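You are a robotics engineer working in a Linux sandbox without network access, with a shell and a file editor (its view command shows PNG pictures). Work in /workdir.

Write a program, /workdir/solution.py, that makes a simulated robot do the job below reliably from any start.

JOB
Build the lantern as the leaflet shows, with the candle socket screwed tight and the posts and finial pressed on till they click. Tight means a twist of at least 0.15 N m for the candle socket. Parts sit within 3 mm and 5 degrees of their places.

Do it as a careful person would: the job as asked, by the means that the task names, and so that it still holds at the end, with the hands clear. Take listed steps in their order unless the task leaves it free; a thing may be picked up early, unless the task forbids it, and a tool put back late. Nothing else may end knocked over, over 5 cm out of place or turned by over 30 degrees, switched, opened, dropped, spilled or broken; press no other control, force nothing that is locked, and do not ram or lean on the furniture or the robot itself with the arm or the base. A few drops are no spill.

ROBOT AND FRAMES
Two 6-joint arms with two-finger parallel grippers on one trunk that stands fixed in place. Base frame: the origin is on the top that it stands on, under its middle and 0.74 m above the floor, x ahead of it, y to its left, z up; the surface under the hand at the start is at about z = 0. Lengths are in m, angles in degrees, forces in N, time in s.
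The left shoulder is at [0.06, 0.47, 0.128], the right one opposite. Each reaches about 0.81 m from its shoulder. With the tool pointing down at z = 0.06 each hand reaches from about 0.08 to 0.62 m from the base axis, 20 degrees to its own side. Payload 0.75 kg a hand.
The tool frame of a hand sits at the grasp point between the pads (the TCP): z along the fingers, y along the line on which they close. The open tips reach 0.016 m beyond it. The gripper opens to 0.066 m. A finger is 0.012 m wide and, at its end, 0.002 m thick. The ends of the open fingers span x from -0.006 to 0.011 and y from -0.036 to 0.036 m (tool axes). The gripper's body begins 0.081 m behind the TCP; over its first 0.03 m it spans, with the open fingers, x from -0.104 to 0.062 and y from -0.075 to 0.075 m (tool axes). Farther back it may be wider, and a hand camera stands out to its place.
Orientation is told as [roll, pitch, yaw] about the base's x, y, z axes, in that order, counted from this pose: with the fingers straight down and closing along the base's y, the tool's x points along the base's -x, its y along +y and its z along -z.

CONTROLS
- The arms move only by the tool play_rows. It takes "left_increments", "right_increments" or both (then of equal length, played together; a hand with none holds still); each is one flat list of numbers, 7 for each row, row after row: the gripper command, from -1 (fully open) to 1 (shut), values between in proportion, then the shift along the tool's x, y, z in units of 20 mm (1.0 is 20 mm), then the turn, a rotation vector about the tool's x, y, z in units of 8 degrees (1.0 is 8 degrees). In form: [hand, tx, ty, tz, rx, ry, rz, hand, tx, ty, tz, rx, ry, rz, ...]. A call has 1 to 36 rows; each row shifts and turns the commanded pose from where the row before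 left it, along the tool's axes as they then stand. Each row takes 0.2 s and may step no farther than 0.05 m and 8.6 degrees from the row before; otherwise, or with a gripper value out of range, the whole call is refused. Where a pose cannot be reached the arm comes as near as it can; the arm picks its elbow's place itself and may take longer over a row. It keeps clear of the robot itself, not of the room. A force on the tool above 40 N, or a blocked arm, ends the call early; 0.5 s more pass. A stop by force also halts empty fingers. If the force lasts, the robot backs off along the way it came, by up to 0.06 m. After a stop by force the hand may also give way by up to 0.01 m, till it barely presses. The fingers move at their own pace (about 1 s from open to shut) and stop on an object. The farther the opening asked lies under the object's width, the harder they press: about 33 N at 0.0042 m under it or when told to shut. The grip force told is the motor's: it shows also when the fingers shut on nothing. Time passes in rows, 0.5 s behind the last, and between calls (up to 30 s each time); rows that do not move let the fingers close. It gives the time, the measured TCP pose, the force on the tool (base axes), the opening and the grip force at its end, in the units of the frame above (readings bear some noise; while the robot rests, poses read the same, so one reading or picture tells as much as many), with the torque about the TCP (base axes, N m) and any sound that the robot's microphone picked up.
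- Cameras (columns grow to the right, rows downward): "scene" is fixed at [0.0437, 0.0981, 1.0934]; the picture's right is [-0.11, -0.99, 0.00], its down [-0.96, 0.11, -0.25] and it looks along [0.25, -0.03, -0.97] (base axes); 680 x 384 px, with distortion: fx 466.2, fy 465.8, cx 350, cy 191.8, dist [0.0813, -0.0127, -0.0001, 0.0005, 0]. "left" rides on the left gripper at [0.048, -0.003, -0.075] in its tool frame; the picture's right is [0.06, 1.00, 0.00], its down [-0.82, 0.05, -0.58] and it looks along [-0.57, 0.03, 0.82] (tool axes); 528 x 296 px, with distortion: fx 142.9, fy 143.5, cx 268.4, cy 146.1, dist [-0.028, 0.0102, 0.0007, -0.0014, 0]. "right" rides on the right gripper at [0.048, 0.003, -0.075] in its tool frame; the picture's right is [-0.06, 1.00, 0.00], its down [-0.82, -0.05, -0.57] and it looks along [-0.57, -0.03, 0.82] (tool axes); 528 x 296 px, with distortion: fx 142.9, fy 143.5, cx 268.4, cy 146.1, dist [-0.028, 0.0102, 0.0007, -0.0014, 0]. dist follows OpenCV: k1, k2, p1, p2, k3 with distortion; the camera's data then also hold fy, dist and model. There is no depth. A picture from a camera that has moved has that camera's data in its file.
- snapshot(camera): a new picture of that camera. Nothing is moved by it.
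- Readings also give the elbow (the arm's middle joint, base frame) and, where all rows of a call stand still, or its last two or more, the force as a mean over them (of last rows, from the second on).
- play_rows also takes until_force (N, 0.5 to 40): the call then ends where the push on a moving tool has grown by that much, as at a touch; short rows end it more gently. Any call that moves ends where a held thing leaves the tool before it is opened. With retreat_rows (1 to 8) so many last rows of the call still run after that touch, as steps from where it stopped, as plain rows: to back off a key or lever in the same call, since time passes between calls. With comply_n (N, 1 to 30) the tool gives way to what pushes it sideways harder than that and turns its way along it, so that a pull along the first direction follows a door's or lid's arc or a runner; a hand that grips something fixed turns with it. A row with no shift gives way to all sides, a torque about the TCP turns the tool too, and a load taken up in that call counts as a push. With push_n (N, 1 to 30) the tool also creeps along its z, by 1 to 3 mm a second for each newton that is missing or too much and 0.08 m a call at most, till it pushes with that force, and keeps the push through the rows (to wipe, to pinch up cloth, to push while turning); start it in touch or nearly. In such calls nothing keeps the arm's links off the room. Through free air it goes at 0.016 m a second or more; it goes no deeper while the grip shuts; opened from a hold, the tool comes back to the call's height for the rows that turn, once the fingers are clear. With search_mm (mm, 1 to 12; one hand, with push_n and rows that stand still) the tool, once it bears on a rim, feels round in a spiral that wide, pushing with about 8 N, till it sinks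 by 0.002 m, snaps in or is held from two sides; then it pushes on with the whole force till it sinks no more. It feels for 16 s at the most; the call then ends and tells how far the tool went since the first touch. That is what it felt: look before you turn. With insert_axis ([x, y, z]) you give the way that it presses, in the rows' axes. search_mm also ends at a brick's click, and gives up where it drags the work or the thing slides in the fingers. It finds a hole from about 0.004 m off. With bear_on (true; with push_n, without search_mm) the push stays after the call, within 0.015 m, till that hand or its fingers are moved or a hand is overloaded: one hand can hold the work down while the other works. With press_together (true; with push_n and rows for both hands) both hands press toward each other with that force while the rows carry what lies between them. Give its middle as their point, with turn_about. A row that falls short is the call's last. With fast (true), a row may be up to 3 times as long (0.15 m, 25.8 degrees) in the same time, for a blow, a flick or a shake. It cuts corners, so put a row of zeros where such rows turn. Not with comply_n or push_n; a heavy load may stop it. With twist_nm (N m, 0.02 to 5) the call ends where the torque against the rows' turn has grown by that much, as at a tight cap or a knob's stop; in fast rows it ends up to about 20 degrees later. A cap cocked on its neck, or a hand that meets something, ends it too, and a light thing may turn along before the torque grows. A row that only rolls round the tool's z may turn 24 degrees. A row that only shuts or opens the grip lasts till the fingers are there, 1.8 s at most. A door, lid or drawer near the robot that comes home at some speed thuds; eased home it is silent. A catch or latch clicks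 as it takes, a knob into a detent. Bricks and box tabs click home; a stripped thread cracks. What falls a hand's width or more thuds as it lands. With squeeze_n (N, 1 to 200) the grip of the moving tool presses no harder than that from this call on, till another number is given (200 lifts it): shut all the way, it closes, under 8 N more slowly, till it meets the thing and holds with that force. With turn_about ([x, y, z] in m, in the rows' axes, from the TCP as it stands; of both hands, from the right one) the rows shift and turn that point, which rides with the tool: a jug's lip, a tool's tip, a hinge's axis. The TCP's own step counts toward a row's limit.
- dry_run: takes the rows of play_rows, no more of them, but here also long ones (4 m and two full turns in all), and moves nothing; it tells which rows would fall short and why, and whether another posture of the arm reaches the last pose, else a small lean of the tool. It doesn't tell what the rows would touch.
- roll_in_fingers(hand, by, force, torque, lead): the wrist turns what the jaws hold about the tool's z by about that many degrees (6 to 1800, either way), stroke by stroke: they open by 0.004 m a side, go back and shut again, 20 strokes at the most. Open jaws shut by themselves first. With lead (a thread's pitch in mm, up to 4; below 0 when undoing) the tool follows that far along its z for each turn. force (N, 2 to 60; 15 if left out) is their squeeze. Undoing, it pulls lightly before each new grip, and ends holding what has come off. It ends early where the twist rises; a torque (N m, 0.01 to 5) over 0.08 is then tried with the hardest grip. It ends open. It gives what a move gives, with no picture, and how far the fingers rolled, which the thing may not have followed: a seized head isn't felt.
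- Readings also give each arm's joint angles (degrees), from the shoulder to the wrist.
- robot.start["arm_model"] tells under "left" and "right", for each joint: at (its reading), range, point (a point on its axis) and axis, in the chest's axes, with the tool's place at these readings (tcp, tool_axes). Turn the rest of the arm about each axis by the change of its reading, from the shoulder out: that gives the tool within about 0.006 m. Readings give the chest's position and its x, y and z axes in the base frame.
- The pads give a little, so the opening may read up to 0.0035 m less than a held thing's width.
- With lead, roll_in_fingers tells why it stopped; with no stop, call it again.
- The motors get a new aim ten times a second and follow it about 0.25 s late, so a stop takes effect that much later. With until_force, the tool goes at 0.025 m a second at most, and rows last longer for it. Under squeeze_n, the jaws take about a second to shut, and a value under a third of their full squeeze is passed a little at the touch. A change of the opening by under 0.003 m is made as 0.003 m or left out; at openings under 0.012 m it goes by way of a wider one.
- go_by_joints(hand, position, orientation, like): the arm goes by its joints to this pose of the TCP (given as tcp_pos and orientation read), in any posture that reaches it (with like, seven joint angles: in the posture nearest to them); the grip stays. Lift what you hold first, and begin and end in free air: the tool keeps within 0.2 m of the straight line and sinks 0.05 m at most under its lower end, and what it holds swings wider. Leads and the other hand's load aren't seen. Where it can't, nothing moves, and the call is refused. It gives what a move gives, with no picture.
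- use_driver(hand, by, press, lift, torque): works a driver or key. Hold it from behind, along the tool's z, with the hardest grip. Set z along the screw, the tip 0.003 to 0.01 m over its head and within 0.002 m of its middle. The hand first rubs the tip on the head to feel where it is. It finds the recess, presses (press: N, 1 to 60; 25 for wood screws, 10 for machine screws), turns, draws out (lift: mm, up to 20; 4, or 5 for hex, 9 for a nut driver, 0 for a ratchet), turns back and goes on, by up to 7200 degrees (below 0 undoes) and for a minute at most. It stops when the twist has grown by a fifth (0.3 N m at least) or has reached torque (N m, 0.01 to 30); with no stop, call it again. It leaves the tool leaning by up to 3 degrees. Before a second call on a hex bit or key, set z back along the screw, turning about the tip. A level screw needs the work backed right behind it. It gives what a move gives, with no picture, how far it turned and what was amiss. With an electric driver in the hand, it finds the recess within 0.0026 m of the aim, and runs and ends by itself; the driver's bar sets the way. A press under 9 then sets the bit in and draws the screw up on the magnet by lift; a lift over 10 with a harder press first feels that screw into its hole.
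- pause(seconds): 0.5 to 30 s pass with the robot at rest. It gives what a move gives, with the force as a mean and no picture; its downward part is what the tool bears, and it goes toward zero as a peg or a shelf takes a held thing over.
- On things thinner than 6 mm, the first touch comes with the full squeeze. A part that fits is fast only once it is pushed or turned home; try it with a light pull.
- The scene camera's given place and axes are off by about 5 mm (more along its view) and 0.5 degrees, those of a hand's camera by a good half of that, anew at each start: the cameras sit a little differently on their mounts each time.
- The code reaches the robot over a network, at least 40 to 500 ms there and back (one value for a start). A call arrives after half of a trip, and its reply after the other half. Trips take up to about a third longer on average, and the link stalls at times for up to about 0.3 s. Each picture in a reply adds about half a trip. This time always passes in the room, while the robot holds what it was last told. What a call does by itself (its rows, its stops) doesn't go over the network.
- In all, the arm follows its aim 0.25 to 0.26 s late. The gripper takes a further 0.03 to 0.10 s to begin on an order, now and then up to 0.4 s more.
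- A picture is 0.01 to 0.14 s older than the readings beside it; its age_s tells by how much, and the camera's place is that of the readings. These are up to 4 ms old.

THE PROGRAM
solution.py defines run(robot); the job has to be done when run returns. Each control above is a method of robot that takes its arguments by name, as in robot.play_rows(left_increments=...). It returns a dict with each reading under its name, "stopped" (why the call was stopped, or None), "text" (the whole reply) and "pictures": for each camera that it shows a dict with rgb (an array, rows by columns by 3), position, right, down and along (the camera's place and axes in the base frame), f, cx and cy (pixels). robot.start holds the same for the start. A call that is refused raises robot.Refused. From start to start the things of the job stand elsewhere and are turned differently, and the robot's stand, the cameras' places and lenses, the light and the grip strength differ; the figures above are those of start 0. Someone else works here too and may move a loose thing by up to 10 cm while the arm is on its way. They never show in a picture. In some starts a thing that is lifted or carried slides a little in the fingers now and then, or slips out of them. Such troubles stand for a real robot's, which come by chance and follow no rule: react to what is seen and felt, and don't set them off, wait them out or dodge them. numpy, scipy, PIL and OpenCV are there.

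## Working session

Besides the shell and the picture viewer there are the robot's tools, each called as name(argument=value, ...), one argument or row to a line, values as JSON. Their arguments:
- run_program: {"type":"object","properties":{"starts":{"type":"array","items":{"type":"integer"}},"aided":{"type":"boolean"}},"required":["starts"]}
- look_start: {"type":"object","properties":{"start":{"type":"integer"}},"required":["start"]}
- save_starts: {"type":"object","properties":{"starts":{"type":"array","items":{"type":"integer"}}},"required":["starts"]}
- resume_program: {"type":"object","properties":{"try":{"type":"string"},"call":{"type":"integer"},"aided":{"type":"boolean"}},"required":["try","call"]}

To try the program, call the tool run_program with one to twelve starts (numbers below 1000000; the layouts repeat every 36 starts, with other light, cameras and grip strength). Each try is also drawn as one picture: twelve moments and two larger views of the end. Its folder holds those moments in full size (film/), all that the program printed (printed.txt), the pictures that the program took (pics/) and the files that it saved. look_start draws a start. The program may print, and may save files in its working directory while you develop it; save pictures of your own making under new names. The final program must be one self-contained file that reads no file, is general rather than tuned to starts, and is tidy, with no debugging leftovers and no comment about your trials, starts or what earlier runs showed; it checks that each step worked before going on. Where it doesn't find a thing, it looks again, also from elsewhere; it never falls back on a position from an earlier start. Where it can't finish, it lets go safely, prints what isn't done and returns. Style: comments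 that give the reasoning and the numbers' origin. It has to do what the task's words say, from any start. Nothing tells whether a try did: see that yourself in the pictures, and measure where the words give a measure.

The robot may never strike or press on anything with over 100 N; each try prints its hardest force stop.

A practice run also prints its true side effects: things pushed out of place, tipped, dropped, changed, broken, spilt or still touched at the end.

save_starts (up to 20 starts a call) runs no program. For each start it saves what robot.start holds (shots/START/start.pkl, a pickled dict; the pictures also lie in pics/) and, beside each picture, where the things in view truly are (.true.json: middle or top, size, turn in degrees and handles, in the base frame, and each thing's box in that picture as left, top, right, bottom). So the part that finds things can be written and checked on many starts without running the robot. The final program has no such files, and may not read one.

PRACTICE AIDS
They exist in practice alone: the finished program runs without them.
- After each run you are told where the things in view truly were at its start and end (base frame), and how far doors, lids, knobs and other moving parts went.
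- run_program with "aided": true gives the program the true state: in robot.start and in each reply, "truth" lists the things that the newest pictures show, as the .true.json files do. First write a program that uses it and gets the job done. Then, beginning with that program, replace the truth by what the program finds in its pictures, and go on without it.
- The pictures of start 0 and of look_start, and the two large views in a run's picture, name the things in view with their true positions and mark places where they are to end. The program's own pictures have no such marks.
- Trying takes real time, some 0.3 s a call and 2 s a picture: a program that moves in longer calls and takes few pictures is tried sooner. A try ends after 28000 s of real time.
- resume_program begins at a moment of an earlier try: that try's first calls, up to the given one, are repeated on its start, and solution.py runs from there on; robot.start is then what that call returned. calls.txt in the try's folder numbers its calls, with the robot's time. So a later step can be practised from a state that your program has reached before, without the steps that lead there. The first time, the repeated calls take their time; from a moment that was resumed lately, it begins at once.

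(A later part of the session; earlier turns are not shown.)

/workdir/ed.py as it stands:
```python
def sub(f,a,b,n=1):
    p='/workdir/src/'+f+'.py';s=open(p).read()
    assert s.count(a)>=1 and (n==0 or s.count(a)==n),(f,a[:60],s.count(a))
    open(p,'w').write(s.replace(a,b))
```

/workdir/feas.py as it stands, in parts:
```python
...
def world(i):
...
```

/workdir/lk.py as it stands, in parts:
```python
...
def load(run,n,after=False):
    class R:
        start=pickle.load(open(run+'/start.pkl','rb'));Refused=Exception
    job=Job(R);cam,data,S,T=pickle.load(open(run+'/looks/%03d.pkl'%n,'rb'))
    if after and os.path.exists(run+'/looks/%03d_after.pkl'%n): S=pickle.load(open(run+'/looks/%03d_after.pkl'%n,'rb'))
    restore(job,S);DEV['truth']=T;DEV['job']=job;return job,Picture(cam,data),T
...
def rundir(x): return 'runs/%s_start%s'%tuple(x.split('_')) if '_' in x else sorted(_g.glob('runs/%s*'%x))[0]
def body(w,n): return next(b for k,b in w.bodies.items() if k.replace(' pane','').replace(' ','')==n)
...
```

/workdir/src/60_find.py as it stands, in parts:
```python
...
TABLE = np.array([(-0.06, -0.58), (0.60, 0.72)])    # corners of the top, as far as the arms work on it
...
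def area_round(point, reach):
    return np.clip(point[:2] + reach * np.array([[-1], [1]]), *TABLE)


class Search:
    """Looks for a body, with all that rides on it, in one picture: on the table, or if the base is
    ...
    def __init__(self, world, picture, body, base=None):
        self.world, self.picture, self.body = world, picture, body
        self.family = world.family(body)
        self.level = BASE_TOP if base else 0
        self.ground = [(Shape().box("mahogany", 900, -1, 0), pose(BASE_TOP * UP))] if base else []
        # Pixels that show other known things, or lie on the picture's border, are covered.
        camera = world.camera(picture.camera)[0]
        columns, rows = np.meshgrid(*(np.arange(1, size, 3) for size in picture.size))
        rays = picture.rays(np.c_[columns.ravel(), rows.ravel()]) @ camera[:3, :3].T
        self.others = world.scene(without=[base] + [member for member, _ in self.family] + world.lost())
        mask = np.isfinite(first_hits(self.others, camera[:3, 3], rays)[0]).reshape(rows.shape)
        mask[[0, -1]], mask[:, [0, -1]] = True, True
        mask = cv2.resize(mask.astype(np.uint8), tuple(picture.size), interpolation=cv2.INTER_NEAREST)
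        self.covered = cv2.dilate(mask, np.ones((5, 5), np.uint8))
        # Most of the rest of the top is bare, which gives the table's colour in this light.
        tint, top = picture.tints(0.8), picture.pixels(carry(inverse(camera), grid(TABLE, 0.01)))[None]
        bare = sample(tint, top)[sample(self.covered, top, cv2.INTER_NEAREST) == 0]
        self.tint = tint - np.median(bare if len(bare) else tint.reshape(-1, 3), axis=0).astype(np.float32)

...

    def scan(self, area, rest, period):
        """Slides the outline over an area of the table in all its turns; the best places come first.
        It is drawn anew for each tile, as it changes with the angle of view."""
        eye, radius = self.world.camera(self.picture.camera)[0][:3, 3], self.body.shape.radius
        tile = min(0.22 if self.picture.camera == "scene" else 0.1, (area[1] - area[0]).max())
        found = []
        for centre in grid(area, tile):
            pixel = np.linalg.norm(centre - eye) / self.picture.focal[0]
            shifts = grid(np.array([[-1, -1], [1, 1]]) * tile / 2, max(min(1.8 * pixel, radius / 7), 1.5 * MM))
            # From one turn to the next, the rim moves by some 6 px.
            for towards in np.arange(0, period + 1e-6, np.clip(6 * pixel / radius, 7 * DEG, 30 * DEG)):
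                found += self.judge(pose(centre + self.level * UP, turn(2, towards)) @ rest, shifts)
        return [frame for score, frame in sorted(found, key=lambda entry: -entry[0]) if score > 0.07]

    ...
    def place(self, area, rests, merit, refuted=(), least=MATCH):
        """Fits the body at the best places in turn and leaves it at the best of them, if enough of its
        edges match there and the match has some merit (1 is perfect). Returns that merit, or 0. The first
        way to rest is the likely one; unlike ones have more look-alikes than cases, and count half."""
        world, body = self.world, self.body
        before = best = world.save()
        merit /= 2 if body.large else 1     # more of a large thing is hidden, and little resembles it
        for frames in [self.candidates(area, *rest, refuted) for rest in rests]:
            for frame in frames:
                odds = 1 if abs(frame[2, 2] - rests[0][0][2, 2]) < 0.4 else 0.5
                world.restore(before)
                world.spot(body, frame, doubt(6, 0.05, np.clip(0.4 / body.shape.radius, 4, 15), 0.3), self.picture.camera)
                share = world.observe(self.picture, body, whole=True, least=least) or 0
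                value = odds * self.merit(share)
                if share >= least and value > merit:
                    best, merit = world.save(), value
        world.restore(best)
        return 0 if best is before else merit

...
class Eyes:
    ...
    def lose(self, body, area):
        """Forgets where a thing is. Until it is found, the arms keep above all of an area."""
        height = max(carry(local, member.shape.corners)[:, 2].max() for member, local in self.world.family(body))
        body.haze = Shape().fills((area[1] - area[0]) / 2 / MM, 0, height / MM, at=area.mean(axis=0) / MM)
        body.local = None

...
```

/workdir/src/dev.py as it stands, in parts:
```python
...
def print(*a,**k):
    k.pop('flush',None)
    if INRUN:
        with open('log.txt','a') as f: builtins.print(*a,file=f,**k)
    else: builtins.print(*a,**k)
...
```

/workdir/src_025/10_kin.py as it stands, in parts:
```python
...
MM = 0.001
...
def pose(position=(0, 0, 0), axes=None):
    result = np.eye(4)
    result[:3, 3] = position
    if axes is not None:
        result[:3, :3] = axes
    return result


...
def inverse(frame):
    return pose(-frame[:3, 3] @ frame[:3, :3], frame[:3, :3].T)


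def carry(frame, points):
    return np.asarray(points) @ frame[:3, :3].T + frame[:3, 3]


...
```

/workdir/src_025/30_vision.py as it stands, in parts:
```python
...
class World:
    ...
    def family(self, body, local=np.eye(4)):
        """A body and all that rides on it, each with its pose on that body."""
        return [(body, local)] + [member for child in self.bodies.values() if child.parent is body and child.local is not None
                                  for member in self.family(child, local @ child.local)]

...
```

```bash
cd /workdir; cat src/70_job.py
```

```text
# ---------------------------------------------------------------------------------- the job

TRIES = 7               # for each step
SEATED = 4.5 * MM       # a part that is farther from its place stands on a rim: the least stroke is 12 mm
ENTRY = 16 * MM         # so far down, a pane is past the funnels at the grooves' tops, which are 8 mm long
AWKWARD = 6             # a plan's cost from which a change of grip on the table is weighed
# Where lining up by eye has failed twice, the places round the aim are tried, in mm.
DODGES = ((0, 0), (0, 0), (1.5, 0), (-1.5, 0), (0, 1.5), (0, -1.5))
TWIST = 0.2             # N m beyond the wrist's friction; the task asks for 0.15


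def tipped(degrees, height, middle=0):
    """A part's pose when tipped over about a point of its axis, so many mm up, that lies at a height."""
    return pose((0, 0, height * MM), turn(1, degrees * DEG)) @ pose((0, 0, -middle * MM))


class Job:
    def __init__(self, robot):
        self.world = world = World(robot.start)
        upright, square, anyhow = (np.eye(4), 0), (np.eye(4), 90 * DEG), 360 * DEG
        self.base = world.add("base", base_shape(), square)
        self.dish = world.add("dish", dish_shape(), upright, turned=True, wobble=1.5)
        self.socket = world.add("socket", socket_shape(), (tipped(90, 14.4, 19), anyhow), upright,
                                (tipped(74, 13.8, 19), anyhow), (tipped(180, 38.5), 0), turned=True)
        self.candle = world.add("candle", candle_shape(), upright, (tipped(90, 9.8, 28), anyhow), turned=True)
        self.frame = world.add("frame", frame_shape(), square, wobble=1.5)
        self.roof = world.add("roof", roof_shape(), square, turned=True, wobble=0.7)
        self.finial = world.add("finial", finial_shape(), (tipped(82, 13, 17), anyhow), upright, turned=True, wobble=1.5)
        self.holder = world.add("holder", holder_shape(), (np.eye(4), 180 * DEG), rough=1)
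        self.rack = world.add("rack", rack_shape(), (np.eye(4), anyhow), rough=1)
        self.shelves = world.add("shelves", shelves_shape(), upright, rough=FURNITURE)
        self.leaflet = world.add("leaflet", leaflet_shape(), (tipped(30, 0), 0), rough=FURNITURE)
        self.posts = [world.add(f"post {count + 1}", post_shape(), (tipped(90, 11.6, 65), anyhow), slender=True)
                      for count in range(4)]
        self.panes = {colour: world.add(colour + " pane", pane_shape(colour), slender=True) for colour in PANES}
        # Both lean a little in their slots, and may stand off their middles.
        for post, slot in zip(self.posts, POST_SLOTS):
            world.put(post, pose((slot, 0, 24 * MM)), doubt(0.6, 0.5, 1, 0.3), self.holder)
        for pane, slot in zip(self.panes.values(), PANE_SLOTS):
            world.put(pane, pose((0, slot, 8 * MM)), doubt(1, 1, 0.5, 0.3) * (1.5, 0.6, 1, 1.3, 0.2, 1), self.rack)
        self.arms = Arms(robot, world)
        self.eyes = Eyes(world, self.arms, self.base, [self.base, self.rack, self.holder, self.frame, self.roof,
                                                       self.finial, self.socket, self.dish, self.candle])
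        self.held = None        # the handling and the grip of the part that is in a hand
        self.ends = []          # where that part came from and where it goes, as (carrier, pose) pairs
        self.pressed = None     # the part that was last pressed home
        self.trusted = set()    # things that seemed gone in this step, and were then found in their places
        self.sides = {}         # each pane's place

    # ------------------------------------------------------------------------------ taking

    def expect(self, body, shares):
        """Raises Missing if a thing should have shown in some views and did not."""
        shares = [share for share in shares if share is not None]
        if shares and not seen(max(shares)) and body not in self.trusted:
            raise Missing(body)

    def holds(self, hand, how):
        """The pads give by up to 3.5 mm, but less on something thin."""
        return max(how.width - 4.5 * MM, 0.35 * how.width) < self.world.width[hand] < how.width + 2 * MM

    def approach(self, part, how, hand, grip):
        """Brings the open fingers round a part."""
        world, arms, eyes = self.world, self.arms, self.eyes
        arms.grip(hand, how.opening)
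        arms.travel(hand, raised(world.pose(part) @ grip, STANDOFF), world.pose(part) @ grip)
        axis = world.pose(part)[:3, 2]
        shares = eyes.look([hand], self.base, part.root, part, anew=part if axis[2] < 0.5 else None)
        self.expect(part.root, [shares.get(part.root), shares.get(part)])
        if axis @ world.pose(part)[:3, 2] < np.cos(15 * DEG):
            raise Trouble(f"the {part.name} lies otherwise than it seemed")
        arms.settle(hand, raised(world.pose(part) @ grip, STANDOFF), 1.5 * MM)
        if arms.sink(hand, world.pose(part) @ grip, 8 * MM) > 6 * MM:
            raise Missing(part, "does not let the fingers down round it")
        eyes.look([hand], part)

    def take(self, part, how, plan):
        world, arms, hand, stand = self.world, self.arms, plan.hand, part.root
        self.approach(part, how, hand, plan.grip)
        arms.grip(hand, 0, squeeze_n=how.squeeze)
        if not self.holds(hand, how):
            raise Missing(part, f"is not between the fingers, which shut to {world.width[hand] / MM:.0f} mm")
        self.held, self.ends = (how, plan.grip), [(part.parent, part.local)]
        self.pressed, arms.clicked = None, False
        world.clasp(part, hand, plan.grip)
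        if stand is part:
            self.draw_out(part)
        else:
            world.loosen(stand, 2 * stand.give)     # it may be dragged along a little
        arms.rise(hand, how.stroke + HOVER if stand is self.base else how.lift)
        # A wide part that has swivelled between the pads would hit what it is meant to pass over.
        if part.large and (self.eyes.look([hand], part)[part] or 1) < 0.7 * MATCH:
            self.put_back(part)
            raise Trouble(f"the {part.name} hung askew in the fingers")

    def draw_out(self, part):
        """Draws a held part back, just over the table, until it is 12 mm clear of the shelves above it."""
        world, hand, marks = self.world, part.parent, self.eyes.marks(part)
        shelves, start = [(self.shelves.shape, world.pose(self.shelves))], world.pose(hand)
        back = next(way for way in itertools.count(0, 5 * MM) if gaps_to(shelves, marks - (way, 0, 0), 0.02).min() > 12 * MM)
        if back:
            self.ends = [(None, pose((-back, 0, 0)) @ self.ends[0][1])]
            for shift in ((0, 0, 12 * MM), (-back, 0, 12 * MM)):
                self.arms.free(self.arms.slide(hand, pose(shift) @ start))

    # ------------------------------------------------------------------------------ placing

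    def watch(self, part, stops):
        """Has the idle hand look at the foot of a held part. The holding hand's camera judges
        distance poorly, so a view across its own is best."""
        world, idle = self.world, OTHER[part.parent]
        marks = load_balls(part.shape, stops[1] @ part.local)[:, :3]
        marks = marks[marks[:, 2] < marks[:, 2].min() + 0.04]
        _, tool = lookout(world, idle, marks, stops, heading(stops[0][:3, 1]) + np.pi / 2)
        if tool is not None and miss(world.pose(idle), tool)[0] > 12 * MM:
            self.arms.opening[idle] = OPEN
            with contextlib.suppress(NoWay):
                self.arms.visit(idle, tool)

    def cameras(self, part, hand, carrier):
        """Who looks at a part being placed. From aside, the dish mirrors too much to be measured."""
        return [hand] if carrier is None or part is self.dish else [OTHER[hand], hand]

    def inspect(self, part, hand, carrier):
        """Looks at a part and at what it goes on."""
        root = carrier.root if carrier else self.base
        shares = self.eyes.look(self.cameras(part, hand, carrier), root, carrier, part)
        if carrier:
            self.expect(root, [shares.get(root), shares.get(carrier)])

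    def slid(self, part, how, goal):
        """Tells whether a held part was seen to have moved so far in the fingers that the arm has to
        find a new way for it."""
        grip = inverse(part.local)
        if np.less(miss(self.held[1], grip), (6 * MM, 4 * DEG)).all():
            return False
        self.held = self.held[0], grip
        if not np.isfinite(placing(self.world, part.parent, part, how, grip[None], [(0, goal)])).all():
            raise Trouble(f"the {part.name} has slid in the fingers")
        return True

    def line_up(self, part, how, carrier, place):
        """Brings a held part to just over its place, by eye, until a look asks for no more than a
        small move. Returns the tool's pose as a function of the part's height over that place."""
        world, arms, hand = self.world, self.arms, part.parent

        def tool(height):
            return raised(world.pose(carrier) @ place, height) @ inverse(part.local)

        def hover():
            arms.travel(hand, tool(how.stroke + HOVER), tool(0))
            if len(self.cameras(part, hand, carrier)) > 1:
                self.watch(part, [tool(0), tool(how.stroke), tool(STANDOFF)])
            world.loosen(part, part.give)

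        hover()
        for _ in range(4):
            self.inspect(part, hand, carrier)
            if self.slid(part, how, world.pose(carrier) @ place):
                hover()
                continue
            close = self.astray(part, carrier, raised(place, how.stroke + 4 * MM)) < 4 * MM
            arms.settle(hand, tool(how.stroke + 4 * MM), (0.9 if close else 2) * MM, part.local[:3, 3])
            if close or carrier is None:
                break
        return tool

    def astray(self, part, carrier, place):
        """How far a part is from a place: at its middle, or in height at any corner."""
        off = carry(self.world.pose(part), part.shape.corners) - carry(self.world.pose(carrier) @ place, part.shape.corners)
        return max(np.linalg.norm(off.mean(axis=0)), np.abs(off[:, 2]).max())

    def lower(self, part, how, carrier, place):
        """Lines a held part up and lowers it; tells whether it went in. The arm is soft and stops at a
        touch, so landing on a rim does no harm. But a pane may swivel on a rim instead of stopping
        the arm, so it halts for a look once it should be in the grooves."""
        world, arms, hand = self.world, self.arms, part.parent
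        tool = self.line_up(part, how, carrier, place)
        # Half of its way in, a part is past the rim, and finds the rest when let go or pressed.
        enough = min(how.stroke / 2, 8 * MM) if carrier else 2 * SEATED
        heights = (how.stroke - ENTRY, 0) if how.stroke > 2 * ENTRY else (0,)
        for height, goal in [(height, tool(height - 2 * MM)) for height in heights]:
            short = arms.sink(hand, goal, 3 * MM if len(heights) == 1 else 5 * MM) - 2 * MM
            if not self.holds(hand, how):
                raise Trouble(f"the {part.name} has slipped out")
            world.loosen(part, part.give)       # the touch may have shifted both
            world.loosen(self.base, 1.5 * self.base.give)
            # A slender part that went straight down all its way is in; others may be down on one side only.
            sure = carrier is None or (part.slender and not height and np.hypot(*(world.pose(hand) - goal)[:2, 3]) < SEATED)
            if short < enough and not (sure or arms.clicked):
                self.inspect(part, hand, carrier)
                short = self.astray(part, carrier, raised(place, height))
            if short >= enough and not arms.clicked:
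                arms.rise(hand, tool(how.stroke + HOVER)[2, 3] - world.pose(hand)[2, 3])
                return False
        return True

    def set_down(self, part, how, carrier, place):
        self.ends.append((carrier, place))
        if not any(self.lower(part, how, carrier, pose(np.append(dodge, 0) * MM) @ place) for dodge in DODGES):
            raise Trouble(f"the {part.name} does not go into its place")

    def click(self, part):
        """Presses a held part straight down, harder and harder, until it is heard to click. No push
        fit takes more than 30 N."""
        world, arms, hand = self.world, self.arms, part.parent
        for force in (10, 15, 20, 25, 30):
            if not arms.clicked:
                arms.press(hand, world.pose(part)[:3, 3], force)
        arms.press(hand, np.zeros(3), 0)
        self.pressed = part

    def centre_roof(self, hand):
        """The play of the frame and that of the roof add up to nearly 3 mm, and pressing takes it all up
        to one side. The finial, once it is on, is a handle by which to slide the roof to the middle."""
        world = self.world
        for body in (self.frame, self.roof):
            world.loosen(body, body.give)
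        if seen(self.eyes.look([OTHER[hand], hand], self.base, self.frame, self.roof)[self.roof]):
            off = np.clip((world.pose(self.base) - world.pose(self.roof))[:3, 3] * (1, 1, 0), -2.5 * MM, 2.5 * MM)
            goal = pose(off) @ world.pose(hand)
            for _ in range(4):
                if np.hypot(*(goal - world.pose(hand))[:2, 3]) > 1.1 * MM:
                    self.arms.slide(hand, goal)

    def let_go(self, part, carrier, place):
        world, arms, hand, how = self.world, self.arms, part.parent, self.held[0]
        world.put(part, place, doubt(1, 1, 1) if carrier else doubt(3, 0.05, 3, 0.3), carrier)
        arms.grip(hand, how.opening)
        self.held = None
        arms.rise(hand, STANDOFF)

    def put_back(self, part):
        """Returns a held part to where it came from, or at least lets go of it on something."""
        world, hand, how, (carrier, place) = self.world, part.parent, self.held[0], self.ends[0]
        try:
            self.set_down(part, how._replace(stroke=0.7 * how.lift), carrier, place)
        except Trouble:
            if not self.holds(hand, how):
                raise
            self.arms.sink(hand, raised(world.pose(hand), -world.pose(part)[2, 3] - 0.02), 5 * MM)
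            carrier, place = None, world.pose(part)
        self.let_go(part, carrier, place)

    # ------------------------------------------------------------------------------ carrying

    def relay(self, part, how, goals, direct):
        """Sets a part down on the table, turned or stood up, if that makes its way easier than the
        direct one. Tells whether it did."""
        stations = [(station, period) for spot in free_spots(self.world, part) for rest, period in part.rests[:2]
                    for _, station in turned(pose(spot) @ rest, np.arange(0, period - 1e-6, 30 * DEG) if period else [0])]
        onward = choose(self.world, part, how, goals, [station for station, _ in stations]) if stations else []
        ends = [end for plan, (station, period) in zip(onward, stations) if plan.hand
                for end in turned(station, np.arange(0, 6.28, period) if period else ALL_ROUND, plan.cost + 3)]
        ways = [way._replace(stroke=5 * MM) for way in (how, *how.others) if ends]
        plan, how = min([(direct, None)] + [(choose(self.world, part, way, ends)[0], way) for way in ways],
                        key=lambda option: option[0].cost)
        if how is None:
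            return False
        self.take(part, how, plan)
        self.set_down(part, how, None, ends[plan.goal][1])
        self.let_go(part, None, ends[plan.goal][1])
        self.expect(part, [self.eyes.look([plan.hand], self.base, part)[part]])
        return True

    def bring(self, part, how, carrier, places):
        """Takes a part and lowers it into the easiest of its (cost, pose) places; returns that pose."""
        world = self.world

        def goals():
            return [(cost, world.pose(carrier) @ place) for cost, place in places]

        if part.parent not in HANDS:
            self.eyes.check_table()
            plan = choose(world, part, how, goals())[0]
            if plan.cost > AWKWARD and self.relay(part, how, goals(), plan):
                plan = choose(world, part, how, goals())[0]
            if plan.hand is None:
                raise Trouble(f"no grip takes the {part.name} to its place")
            self.take(part, how, plan)
        self.eyes.check_table()
        costs = placing(world, part.parent, part, how, self.held[1][None], goals())[:, 0]
        if not np.isfinite(costs.min()):
            self.put_back(part)
            raise Trouble(f"the {part.name} can no longer be placed with that grip")
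        self.set_down(part, how, carrier, places[costs.argmin()][1])
        return places[costs.argmin()][1]

    def sits(self, part, carrier, places):
        return part.parent is carrier and min(self.astray(part, carrier, place) for _, place in places) < SEATED

    def check_seat(self, part, cameras, place, places):
        """Looks whether a part that was let go has stayed in its place. One view can misjudge that,
        and to take a part off again is a risk of its own, so all views have to speak against it."""
        carrier, shares = part.parent, []
        for camera in cameras:
            self.world.put(part, place, part.give, carrier)
            shares.append(self.eyes.look([camera], carrier.root, carrier, part)[part])
            if seen(shares[-1]) and self.sits(part, carrier, places):
                return
        self.expect(part, shares)
        if not self.sits(part, carrier, places):
            raise Missing(part, f"seems to sit {self.astray(part, carrier, place) / MM:.0f} mm off its place")

    def fit(self, part, how, carrier, places):
        if not self.sits(part, carrier, places):
            place = self.bring(part, how, carrier, places)
            cameras = self.cameras(part, part.parent, carrier)
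            self.let_go(part, carrier, place)
            self.check_seat(part, cameras, place, places)

    def press_on(self, part, how, carrier, places):
        """Fits a part that clicks. The click shows that it is home, and from then on it cannot move.
        A click between two calls goes unheard, so after the hardest push it is enough to see the part
        in its place: to pull at it would lift the whole lantern."""
        if not (self.pressed is part and self.sits(part, carrier, places)):
            place = self.bring(part, how, carrier, places)
            cameras = self.cameras(part, part.parent, carrier)
            self.click(part)
            self.world.loosen(self.base, self.base.give)
            if carrier is self.roof:
                self.centre_roof(part.parent)
            self.let_go(part, carrier, place)
            if not self.arms.clicked:
                print(f"  the {part.name} was pressed with 30 N, but no click was heard")
                self.check_seat(part, cameras, place, places)
        self.fix(part, carrier, min((place for _, place in places), key=lambda place: sum(miss(part.local, place))))

    def fix(self, part, carrier, place):
        part.fast = True
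        self.world.put(part, place, np.zeros(6), carrier)

    # ------------------------------------------------------------------------------ the steps

    def survey(self):
        """What is missed may be missed because of a false match, so then all is done anew."""
        try:
            self.eyes.survey(self.leaflet, self.shelves)
        except Missing as missing:
            raise Trouble(missing) from None

    def sweep(self):
        """The hand that can turn the socket farthest in one stroke, its first grip, and that angle."""
        world, strokes = self.world, []
        for hand in HANDS:
            costs = taking(world, hand, SCREWING, [world.pose(self.socket)])[0]
            rolls = SENSE[hand] * np.array([world.joints_for(hand, world.pose(self.socket) @ grip)[5] for _, grip in SCREWING.grips])
            order = np.argsort(rolls)
            for first, steps in itertools.product(range(len(order)), range(3, 16)):
                if first + steps < len(order):
                    strokes.append((costs[order[first:first + steps + 1]].max() + 24 / steps, hand, order[first], steps))
        cost, hand, first, steps = min(strokes)
        if not np.isfinite(cost):
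            raise Trouble("there is no room to turn the socket")
        return hand, SCREWING.grips[first][1], steps * ALL_ROUND[1]

    def screw(self):
        """Turns the socket clockwise, stroke by stroke, until it resists a fast twist and then a slow one.
        The thread has three turns; a stop before that may be the wrist's friction, and has to recur."""
        world, arms = self.world, self.arms
        hand, grip, stroke = self.sweep()
        arms.park(OTHER[hand])
        self.approach(self.socket, SCREWING, hand, grip)
        first, turns, stops = world.joints[hand][5], 0, 0
        while turns < 6:
            arms.grip(hand, 0, squeeze_n=SCREWING.squeeze)
            if not self.holds(hand, SCREWING):
                raise Missing(self.socket, "is not between the fingers")
            tight = (arms.roll(hand, stroke, 7 * DEG, twist_nm=TWIST)["stopped"]
                     and arms.roll(hand, 14 * DEG, 2 * DEG, twist_nm=TWIST)["stopped"])
            turns += abs(world.joints[hand][5] - first) / (360 * DEG)
            if not self.holds(hand, SCREWING):
                raise Missing(self.socket, "has left the fingers")
            arms.grip(hand, SCREWING.opening)
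            stops = stops + 1 if tight else 0
            if stops > (0 if turns > 2.7 else 2):
                arms.rise(hand, STANDOFF)
                return
            arms.free(arms.roll(hand, SENSE[hand] * (first - arms.aim[hand][5]), 20 * DEG))
        raise Trouble("the socket turns without getting tight")

    def fit_socket(self):
        self.fit(self.socket, SOCKET, self.base, turned(SOCKET_START, ALL_ROUND))
        self.screw()
        self.fix(self.socket, self.base, SOCKET_PLACE)
        self.world.loosen(self.base, 2 * self.base.give)

    def fit_post(self):
        """The hole that is hardest to reach goes first, as each post takes some room from the next."""
        world, base = self.world, self.world.pose(self.base)
        holes = [hole for hole in POST_PLACES if all(miss(post.local, hole)[0] > 0.01 for post in self.posts if post.fast)]
        loose = [post for post in self.posts if not post.fast]
        loose = [post for post in loose if post.parent is not self.holder] or loose
        hardest, post = holes[0], loose[0]
        if post.parent not in HANDS:
            costs = np.array([[choose(world, post, POST, turned(base @ hole, SQUARE))[0].cost for post in loose] for hole in holes])
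            row = np.minimum(costs.min(axis=1), 20).argmax()
            hardest, post = holes[row], loose[costs[row].argmin()]
        self.press_on(post, POST, self.base, sum((turned(hole, SQUARE, 0 if hole is hardest else 6) for hole in holes), []))

    def pane_cost(self, colour, place):
        goals = turned(self.world.pose(self.base) @ place, SQUARE[::2])
        return min(choose(self.world, self.panes[colour], PANE, goals)[0].cost, 30)

    def fit_panes(self, pair):
        """The base is alike on all sides, so the red pane may go on whichever suits the arms best; a
        tie goes to the one that faces the robot. The leaflet leaves the order within a pair free."""
        if not self.sides:
            costs = {colour: [self.pane_cost(colour, place) for place in PANE_PLACES] for colour in PANES}
            front = min(range(4), key=lambda side: 10 * (self.world.pose(self.base) @ PANE_PLACES[side])[0, 3] + sum(
                costs[colour][(side + count) % 4] for count, colour in enumerate(PANES_ROUND)))
            self.sides = {colour: PANE_PLACES[(front + count) % 4] for count, colour in enumerate(PANES_ROUND)}
        if all(self.panes[colour].parent is self.rack for colour in pair):
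            first, second = (self.pane_cost(colour, self.sides[colour]) for colour in pair)
            pair = pair[::-1] if first > second + 4 else pair
        for colour in sorted(pair, key=lambda colour: self.panes[colour].parent is self.rack):
            self.fit(self.panes[colour], PANE, self.base, turned(self.sides[colour], SQUARE[::2]))

    def steps(self):
        """The leaflet's steps, in its order."""
        do = functools.partial
        return [("finding the parts", self.survey),
                ("the drip dish", do(self.fit, self.dish, DISH, self.base, turned(DISH_PLACE, ALL_ROUND))),
                ("the socket, screwed tight", self.fit_socket),
                ("the candle", do(self.fit, self.candle, CANDLE, self.socket, turned(CANDLE_PLACE, ALL_ROUND))),
                *[(f"the {nth} post", self.fit_post) for nth in ("first", "second", "third", "fourth")],
                ("the green and blue panes", do(self.fit_panes, PANES[:2])),
                ("the red and yellow panes", do(self.fit_panes, PANES[2:])),
                ("the top frame", do(self.fit, self.frame, FRAME, self.base, turned(FRAME_PLACE, SQUARE))),
                ("the roof", do(self.fit, self.roof, ROOF, self.frame, turned(ROOF_PLACE, SQUARE))),
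                ("the finial", do(self.press_on, self.finial, FINIAL, self.roof, turned(FINIAL_PLACE, ALL_ROUND)))]

    # ------------------------------------------------------------------------------ trouble

    def free_hands(self):
        """Gets both hands up and clear, with their load if they still have it. Returns a part that
        one has lost; it is taken to have fallen straight down, until a look tells better."""
        world, arms, lost = self.world, self.arms, None
        for hand in HANDS:
            part = world.load(hand)
            if part and arms.clicked:
                self.pressed = part
                self.let_go(part, *self.ends[-1])
            elif part and not self.holds(hand, self.held[0]):
                under = world.pose(part)[:3, 3] * (1, 1, 0)
                world.put(part, pose(under) @ (part.rests[0][0] if part.rests else np.eye(4)), doubt(5, 0.05, 5, 0.3))
                for carrier, place in self.ends:
                    if np.linalg.norm((world.pose(carrier) @ place)[:2, 3] - under[:2]) < 0.01:
                        world.put(part, place, doubt(1, 0.05, 1, 0.3), carrier)
                lost, self.held = part, None
                self.eyes.upset.add(part)
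            if not world.load(hand) and arms.opening[hand] == 0:
                arms.grip(hand, min(world.width[hand] + 14 * MM, OPEN))
            arms.rise(hand)
        return lost

    def recover(self, trouble, regrip):
        missing = self.free_hands() or getattr(trouble, "body", None)
        self.eyes.check_table()
        if missing:
            before = self.world.pose(missing) if missing.known else None
            self.eyes.find(missing)
            if before is not None and miss(before, self.world.pose(missing))[0] < 8 * MM:
                self.trusted.add(missing)
        elif regrip and self.held:
            self.put_back(self.world.load("left") or self.world.load("right"))

    def attempt(self, step):
        """Tries a step a few times; after every second failure a held part is gripped anew."""
        trouble, self.trusted = None, set()
        for count in range(TRIES):
            try:
                if trouble:
                    self.recover(trouble, regrip=count % 2 == 0)
                step()
                return True
            except Exception as latest:     # whatever went wrong, the hands are freed before anything else
                trouble = latest
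                print(f"  {trouble}")
        return False

    def finish(self):
        """Leaves nothing in the hands, and the hands clear of the work."""
        with contextlib.suppress(Trouble):
            self.free_hands()
            if self.held:
                self.put_back(self.world.load("left") or self.world.load("right"))
        for hand in HANDS:
            with contextlib.suppress(Trouble):
                self.arms.park(hand)


def run(robot):
    job = Job(robot)
    steps = job.steps()
    while steps and job.attempt(steps[0][1]):
        print("Done:", steps.pop(0)[0])
    job.finish()
    print("Not done: " + "; ".join(name for name, _ in steps) if steps else "The lantern is built.")
```

```bash
cd /workdir; cat t2.py; cat src/dev.py; cat build.py
```

```text
from lk import *
ims=[]
for n in(12,14):
  job,pic,T=load(rundir('025_29'),n);w=job.world;t=time.time()
  job.eyes.lose(job.socket,TABLE)
  print(pic.camera,Search(w,pic,job.socket,job.base).place(area_round(w.pose(job.base)[:3,3],.085),job.socket.rests,.15),(inverse(w.pose(job.base))@job.socket.local)[:3,2:]*(1,1e3))
  s=4;im=draw(w,pic,[job.socket],s=s,box=False,flip=False);c=pic.pixels(carry(inverse(w.camera(pic.camera)[0]),w.pose(job.base)[:3,3]))
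  x0,y0=np.clip(c-75,0,pic.size-150).astype(int);ims.append(im[y0*s:(y0+150)*s,x0*s:(x0+150)*s])
mont(ims,'v/a.png',cols=2,s=1)
# ======== DEV HOOKS ========
import pickle, os, time, json, builtins, traceback
SHORT={'lantern base':'base','drip dish':'dish','lantern candle':'candle','candle socket':'socket','roof finial':'finial','tin roof':'roof','top frame':'frame','post holder':'holder','pane holder':'rack','grooved post':'post'}
DEV=dict(n=0,k=0,truth=None,t=0,known={})
np.set_printoptions(linewidth=200,suppress=True,precision=1)
INRUN='/runs/' in os.getcwd()
def print(*a,**k):
    k.pop('flush',None)
    if INRUN:
        with open('log.txt','a') as f: builtins.print(*a,file=f,**k)
    else: builtins.print(*a,**k)
def note(*a):
    print(*a)
    if INRUN:
        with open('notes.txt','a') as f: builtins.print('t%.0f #%d k%d'%(DEV['t'],DEV['n'],DEV['k']),*a,file=f)
class Spy:
    def __init__(s,robot): s.r=robot;s.start=robot.start;s.Refused=robot.Refused
    def __getattr__(s,name):
        def f(**k):
            DEV['n']+=1
            r=getattr(s.r,name)(**k)
            if 'truth' in r: DEV['truth']=r['truth']
            if name!='snapshot':
                DEV['t']=r['time']
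                h=k.get('hand') or ('left' if 'left_increments' in k else 'right')
                o={a:(np.round(b,2).tolist() if isinstance(b,list) else b) for a,b in k.items() if 'incre' not in a and a!='hand'}
                extra={a:b for a,b in r.items() if not any(t in a for t in('tcp_pos','orientation','force','torque','width','joint','elbow','chest','text','time','truth','pictures','stopped','stops so'))}
                line='  #%d t%.0f %s r%d %s F%s w%.1f %s %s'%(DEV['n'],r['time'],h[0],len(k.get(h+'_increments',[]))//7,o or '',np.round(r.get(h+'_mean force',r[h+'_contact_force'])).astype(int),r[h+'_width']*1e3,(r['stopped'] or '').split(';')[0].replace('stopped in ','').replace('the ',''),extra or '')
                if 'twist_nm' in k: line+=' Mz %.2f'%r[h+'_ft_torque'][2]
                hard=(r['stopped'] and not ('asked' in r['stopped'])) or extra.keys()-{'heard'} or (r.get('heard') and 'snap' not in str(r.get('heard')))
                (note if hard else print)(line)
                with open('texts.txt','a') as t: t.write('#%d %s\n%s\n'%(DEV['n'],name,r['text']))
            return r
        return f
def state_of(job):
    w=job.world;nm=lambda p:p if p is None or isinstance(p,str) else '@'+p.name
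    return dict(state=w.state.copy(),spread=w.spread.copy(),bodies={k:(nm(b.parent),b.local,b.fast) for k,b in w.bodies.items()},joints=dict(w.joints),width=dict(w.width),
      arms={k:dict(getattr(job.arms,k)) for k in('aim','opening')},n=DEV['n'],k=DEV['k'],sides=job.sides,confirmed={b.name:v for b,v in job.eyes.confirmed.items()})
def restore(job,S):
    w=job.world;w.state,w.spread=S['state'].copy(),S['spread'].copy();w.joints.update(S['joints']);w.width.update(S['width'])
    for k,(p,l,f) in S['bodies'].items(): b=w.bodies[k];b.parent=w.bodies[p[1:]] if p and p[0]=='@' else p;b.local=l;b.fast=f
    for k,v in S['arms'].items(): getattr(job.arms,k).update(v)
    job.sides=S['sides'];job.eyes.confirmed={w.bodies[k]:S['confirmed'][k] if isinstance(S['confirmed'],dict) else 0 for k in S['confirmed']}
    DEV['n'],DEV['k']=S['n'],S['k']
def wrap(cls,name):
    def deco(g):
        f=getattr(cls,name);setattr(cls,name,lambda self,*a,**k:g(f,self,*a,**k))
    return deco
def twist_txt(a,b): return '[%.1f %.1f %.1f]mm [%.1f %.1f %.1f]d'%(*(a[:3,3]-b[:3,3])/MM,*spin_of(a[:3,:3]@b[:3,:3].T)/DEG)
lean=lambda T:int(round(np.arccos(np.clip(-T[2,2],-1,1))/DEG*(1 if T[2,0]<=1e-6 else -1)))
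def truths():
    T=DEV['truth'] or [];return list(T.values()) if isinstance(T,dict) else T
def short_of(t): return SHORT.get(t['name'],t['name'])
MID=dict(base=26,dish=6,socket=19.5,candle=30.5,post=63.5,frame=6.5,roof=39.5,finial=17,holder=12,rack=17)
def centre(w,b): return carry(w.pose(b),[0,0,MID.get(b.name.split()[0],64)*MM])
def truth_of(w,b):
    c=[t for t in truths() if short_of(t)==b.name.rstrip(' 1234')]
    return min(c,key=lambda t:np.linalg.norm(t['centre']-centre(w,b))) if c else None
def err_txt(job,b):
    w=job.world
    if not b.known or not job.base.known: return ''
    t=truth_of(w,b)
    if t is None: return ''
    if b.name!='base':
        e=centre(w,b)-t['centre'];B=DEV['known'].get('base')
        if B is not None and np.linalg.norm(B-t['centre'])<.4: e=e-(centre(w,job.base)-B)
    else: DEV['known']['base']=np.array(t['centre']);e=centre(w,b)-t['centre']
    return 'E[%.1f %.1f %.1f]'%tuple(e/MM)
INJ={1001:dict(socket='base',candle='rise',frame='rise',finial='table'),1002:dict(dish='table',socket='table',roof='rise',finial='rise'),
 1003:dict(candle='base',post='rise',frame='table'),1004:dict(dish='rise',socket='base',green='rise',roof='table')}
if INRUN:
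  @wrap(Eyes,'snapshot')
  def _(f,self,camera):
    data=self.arms.call('snapshot',camera=camera)
    if data.get('heard') or DEV['k']==0: note('snapshot keys',list(data),data.get('heard'),data['text'][-200:] if DEV['k'] else '')
    picture=Picture(camera,data['pictures'][camera])
    if camera in HANDS: self.world.read_joints(camera,solve(camera,picture.given@inverse(self.world.seat[camera])))
    DEV['k']+=1;os.makedirs('looks',exist_ok=True)
    pickle.dump((camera,data['pictures'][camera],state_of(DEV['job']),data.get('truth')),open('looks/%03d.pkl'%DEV['k'],'wb'))
    for t in truths():
        n=short_of(t)
        if n in('base','holder','rack'):
            old=DEV['known'].get(n+'_');DEV['known'][n+'_']=(np.array(t['centre']),t['yaw'])
            if old and (np.linalg.norm(old[0]-t['centre'])>.0035 or abs(old[1]-t['yaw'])>2.5): note('   TRUE MOVE',n,(t['centre']-old[0])/MM,t['yaw']-old[1])
    return picture
  @wrap(Eyes,'look')
  def _(f,self,hands,*bodies,**k):
    w=self.world;k0=DEV['k'];before={b:(b.local.copy()) for b in bodies if b is not None and b.local is not None}
    r=f(self,hands,*bodies,**k)
    print('  look%d %s'%(k0+1,''.join(h[0] for h in hands)),' '.join('%s:%.2f(%.1f %.1fd)%s'%(b.name.replace(' pane','').replace(' ',''),v,miss(before[b],b.local)[0]/MM,miss(before[b],b.local)[1]/DEG,err_txt(DEV['job'],b)) for b,v in r.items() if b in before and v is not None and b.local is not None))
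    for n in range(k0+1,DEV['k']+1): pickle.dump(state_of(DEV['job']),open('looks/%03d_after.pkl'%n,'wb'))
    return r
  @wrap(Search,'place')
  def _(f,self,area,*a,**k):
    t=time.process_time();r=f(self,area,*a,**k);b=self.body;T=truth_of(self.world,b) if r else None
    e=np.linalg.norm((centre(self.world,b)-T['centre'])[:2])/MM if T else -1
    (note if (e>32 and r) or (r and DEV.get('step') and self.picture.camera=='scene') else print)('  search',b.name,self.picture.camera,'k%d'%DEV['k'],r,'m%.2f'%(self.merit(1) if r else 0),'err %.0f'%e,'%.0fs'%(time.process_time()-t))
    return r
  @wrap(Eyes,'find')
  def _(f,self,body): print(' FIND',body.name);return f(self,body)
  for _n in('travel','slide'):
    @wrap(Arms,_n)
    def _(f,self,hand,tool,*a,**k):
        n0=DEV['n'];r=f(self,hand,tool,*a,**k)
        if DEV['n']>n0: print('     err',twist_txt(self.world.pose(hand),tool))
        return r
  @wrap(Arms,'sink')
  def _(f,self,*a):
    r=f(self,*a);(note if r>5.5*MM else print)('   short %.1f'%(r/MM));return r
  @wrap(Job,'take')
  def _(f,self,part,how,plan):
    print('TAKE',part.name,plan.hand,'lean',lean(self.world.pose(part)@plan.grip),'cost %.1f'%plan.cost);f(self,part,how,plan)
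    me=int(os.getcwd().split('start')[-1].split('_')[0]);todo=INJ.get(me,{});where=todo.pop(part.name.split()[0],None)
    if where:
        w,a,h=self.world,self.arms,plan.hand;P=w.pose(part);low=self.eyes.marks(part)[:,2].min();note('INJECT',part.name,where)
        if where!='rise':
            spot=carry(w.pose(self.base),(.05,.012,.036+.03)) if where=='base' else min(free_spots(w,part),key=lambda s:np.linalg.norm(s-P[:3,3]))+.055*UP
            if where=='base': spot=min((carry(w.pose(self.base)@pose(axes=turn(2,q)),(.05,.012,.036+.03)) for q in SQUARE),key=lambda s:np.linalg.norm(s-SHOULDER[h]))
            c=self.eyes.marks(part).mean(0);a.travel(h,pose(spot-(c[0],c[1],low))@w.pose(h))
        a.grip(h,min(how.width+8*MM,OPEN));a.grip(h,0)
        raise Trouble('a move was cut short: the held thing left the tool (injected)')
  @wrap(Job,'set_down')
  def _(f,self,part,how,carrier,place):
    (print if carrier else note)('SET',part.name,'on',carrier and carrier.name,'lean',lean(self.world.pose(carrier)@place@inverse(part.local)));return f(self,part,how,carrier,place)
  @wrap(Job,'astray')
  def _(f,self,part,carrier,place):
    r=f(self,part,carrier,place)
    if r!=DEV.get('ast') and (DEV.get('ast') is None or abs(r-DEV['ast'])>1e-5): print('   astray %.1f'%(r/MM),twist_txt(self.world.pose(part),self.world.pose(carrier)@place)) if r<.05 else 0
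    DEV['ast']=r;return r
  @wrap(Job,'slid')
  def _(f,self,part,how,goal):
    d=twist_txt(inverse(part.local),self.held[1]);r=f(self,part,how,goal)
    if r: note('   SLID',part.name,d)
    return r
  @wrap(Job,'lower')
  def _(f,self,part,*a):
    r=f(self,part,*a)
    if not r: note('   NOT IN',part.name)
    return r
  @wrap(Job,'centre_roof')
  def _(f,self,hand):
    a=self.world.pose(hand);n=DEV['n'];f(self,hand);w=self.world
    note('   CENTRE',(w.pose(self.roof)-w.pose(self.base))[:2,3]/MM,err_txt(self,self.roof),'moved',(w.pose(hand)-a)[:3,3]/MM,DEV['n']-n-2)
  @wrap(Job,'sweep')
  def _(f,self): r=f(self);print('SWEEP',r[0],r[2]/DEG);return r
  @wrap(Job,'recover')
  def _(f,self,trouble,regrip):
    note('TROUBLE',trouble,'regrip' if regrip else '')
    if not isinstance(trouble,Trouble): note('BUG',''.join(traceback.format_exception(trouble)))
    return f(self,trouble,regrip)
  def run(robot):
    robot=Spy(robot);first=0;me=os.getcwd().split('start')[-1].split('_')[0]
    R=json.load(open('/workdir/resume.json')) if os.path.exists('/workdir/resume.json') and robot.start['time']>0 else None
    if R: robot.start=pickle.load(open('/workdir/runs/%s/start.pkl'%R[0],'rb'))
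    job=DEV['job']=Job(robot)
    if R: restore(job,pickle.load(open('/workdir/runs/%s/cp_%d.pkl'%tuple(R),'rb')));first=R[1]+1
    pickle.dump(dict(robot.start),open('start.pkl','wb'))
    try:
      for i,(name,step) in list(enumerate(job.steps()))[first:]:
        DEV['step']=i
        if not job.attempt(step): note('GAVE UP',name);builtins.print('GAVE UP',name);break
        pickle.dump(state_of(job),open('cp_%d.pkl'%i,'wb'));note('== %d'%i,name,'cpu %.0f'%time.process_time())
        if os.path.exists('/workdir/STOP'): break
      job.finish()
    except Exception: note('CRASH',traceback.format_exc());builtins.print('CRASH')
    job.eyes.snapshot('scene')
import glob,sys
parts=sorted(glob.glob('/workdir/src/[0-9]*.py'))+['/workdir/src/%s.py'%a for a in sys.argv[1:]]
s='\n\n'.join(open(p).read().strip('\n')+'\n' for p in parts)
compile(s,'solution.py','exec');open('/workdir/solution.py','w').write(s);print(len(s.splitlines()),'lines')
```

```bash
cd /workdir; export OMP_NUM_THREADS=1 OPENBLAS_NUM_THREADS=1
cat > /tmp/e.py <<'EOF'
from ed import sub
sub('60_find','''        self.world, self.picture, self.body = world, picture, body
        self.family = world.family(body)
''','''        self.world, self.picture, self.body, self.base = world, picture, body, base
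        self.family = world.family(body)
''')
sub('60_find','''    def scan(self, area, rest, period):
''','''    def borne(self, frame):
        """On the base, a thing has to lie well inside the edge, or it would have fallen off."""
        if self.base is None:
            return True
        middle = carry(inverse(self.world.pose(self.base)) @ frame, self.body.shape.corners).mean(axis=0)
        return np.abs(middle[:2]).max() < 63 * MM

    def scan(self, area, rest, period):
''')
sub('60_find','''if score > 0.07]''','''if score > 0.07 and self.borne(frame)]''')
sub('60_find','''                if share >= least and value > merit:
''','''                if share >= least and value > merit and self.borne(body.local):
''')
EOF
python3 /tmp/e.py || PYTHONPATH=/workdir python3 /tmp/e.py
python3 build.py dev
cat > t2.py <<'EOF'
from lk import *
for run,ns in (('025_29',(1,2,3,5,12,14)),('025_3',(2,5,12,14,20)),('025_54',(3,6,13,22))):
 for n in ns:
  for nm in('socket','candle','finial'):
    job,pic,T=load(rundir(run),n);w=job.world;t=time.time();b=getattr(job,nm)
    if not job.base.known: continue
    job.eyes.lose(b,TABLE)
    m=Search(w,pic,b,job.base).place(area_round(w.pose(job.base)[:3,3],.085),b.rests,.15)
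    if m: print(run,n,pic.camera,nm,'%.2f'%m,(inverse(w.pose(job.base))@b.local)[:3,2:].T*((1,),(1e3,)),'%.0fs'%(time.time()-t),flush=True)
EOF
timeout 560 python3 -u t2.py 2>&1 | grep -v '^  search' | tail -40
```

```text
2552 lines
025_29 2 left socket 0.52 [[ -0.   -1.    0.3]
 [ 17.9 -31.1  44.5]] 4s
025_29 3 left socket 0.37 [[-1.  -0.1  0.3]
 [ 0.9 -0.3 44.5]] 4s
025_29 5 right socket 0.51 [[ 0.6 -0.8 -0. ]
 [ 9.4 -9.6 50.5]] 2s
025_29 12 left socket 0.50 [[ 0.  -1.   0.3]
 [12.9 87.3 44.8]] 2s
025_29 14 scene socket 0.45 [[  0.9   0.4  -0. ]
 [ 27.7 -68.3  50.6]] 1s
025_3 2 left socket 0.50 [[-0.9 -0.4  0. ]
 [ 8.9 18.8 50.4]] 4s
025_3 5 right socket 0.56 [[  0.3   0.9   0.3]
 [ -3.7 -23.4  44.6]] 2s
025_3 20 left socket 0.45 [[ -1.    0.    0. ]
 [ 30.5 -46.1  50.5]] 5s
025_54 3 left socket 0.40 [[  1.   -0.3  -0. ]
 [-20.1   0.7  50.4]] 4s
025_54 6 right socket 0.48 [[  0.4  -0.9   0. ]
 [-44.4  36.8  50.3]] 4s
025_54 13 scene socket 0.61 [[  0.3  -0.9   0. ]
 [-70.1 -31.8  50.5]] 1s
025_54 22 left socket 0.24 [[ 1.   0.3 -0. ]
 [20.7 31.6 50.6]] 4s
```

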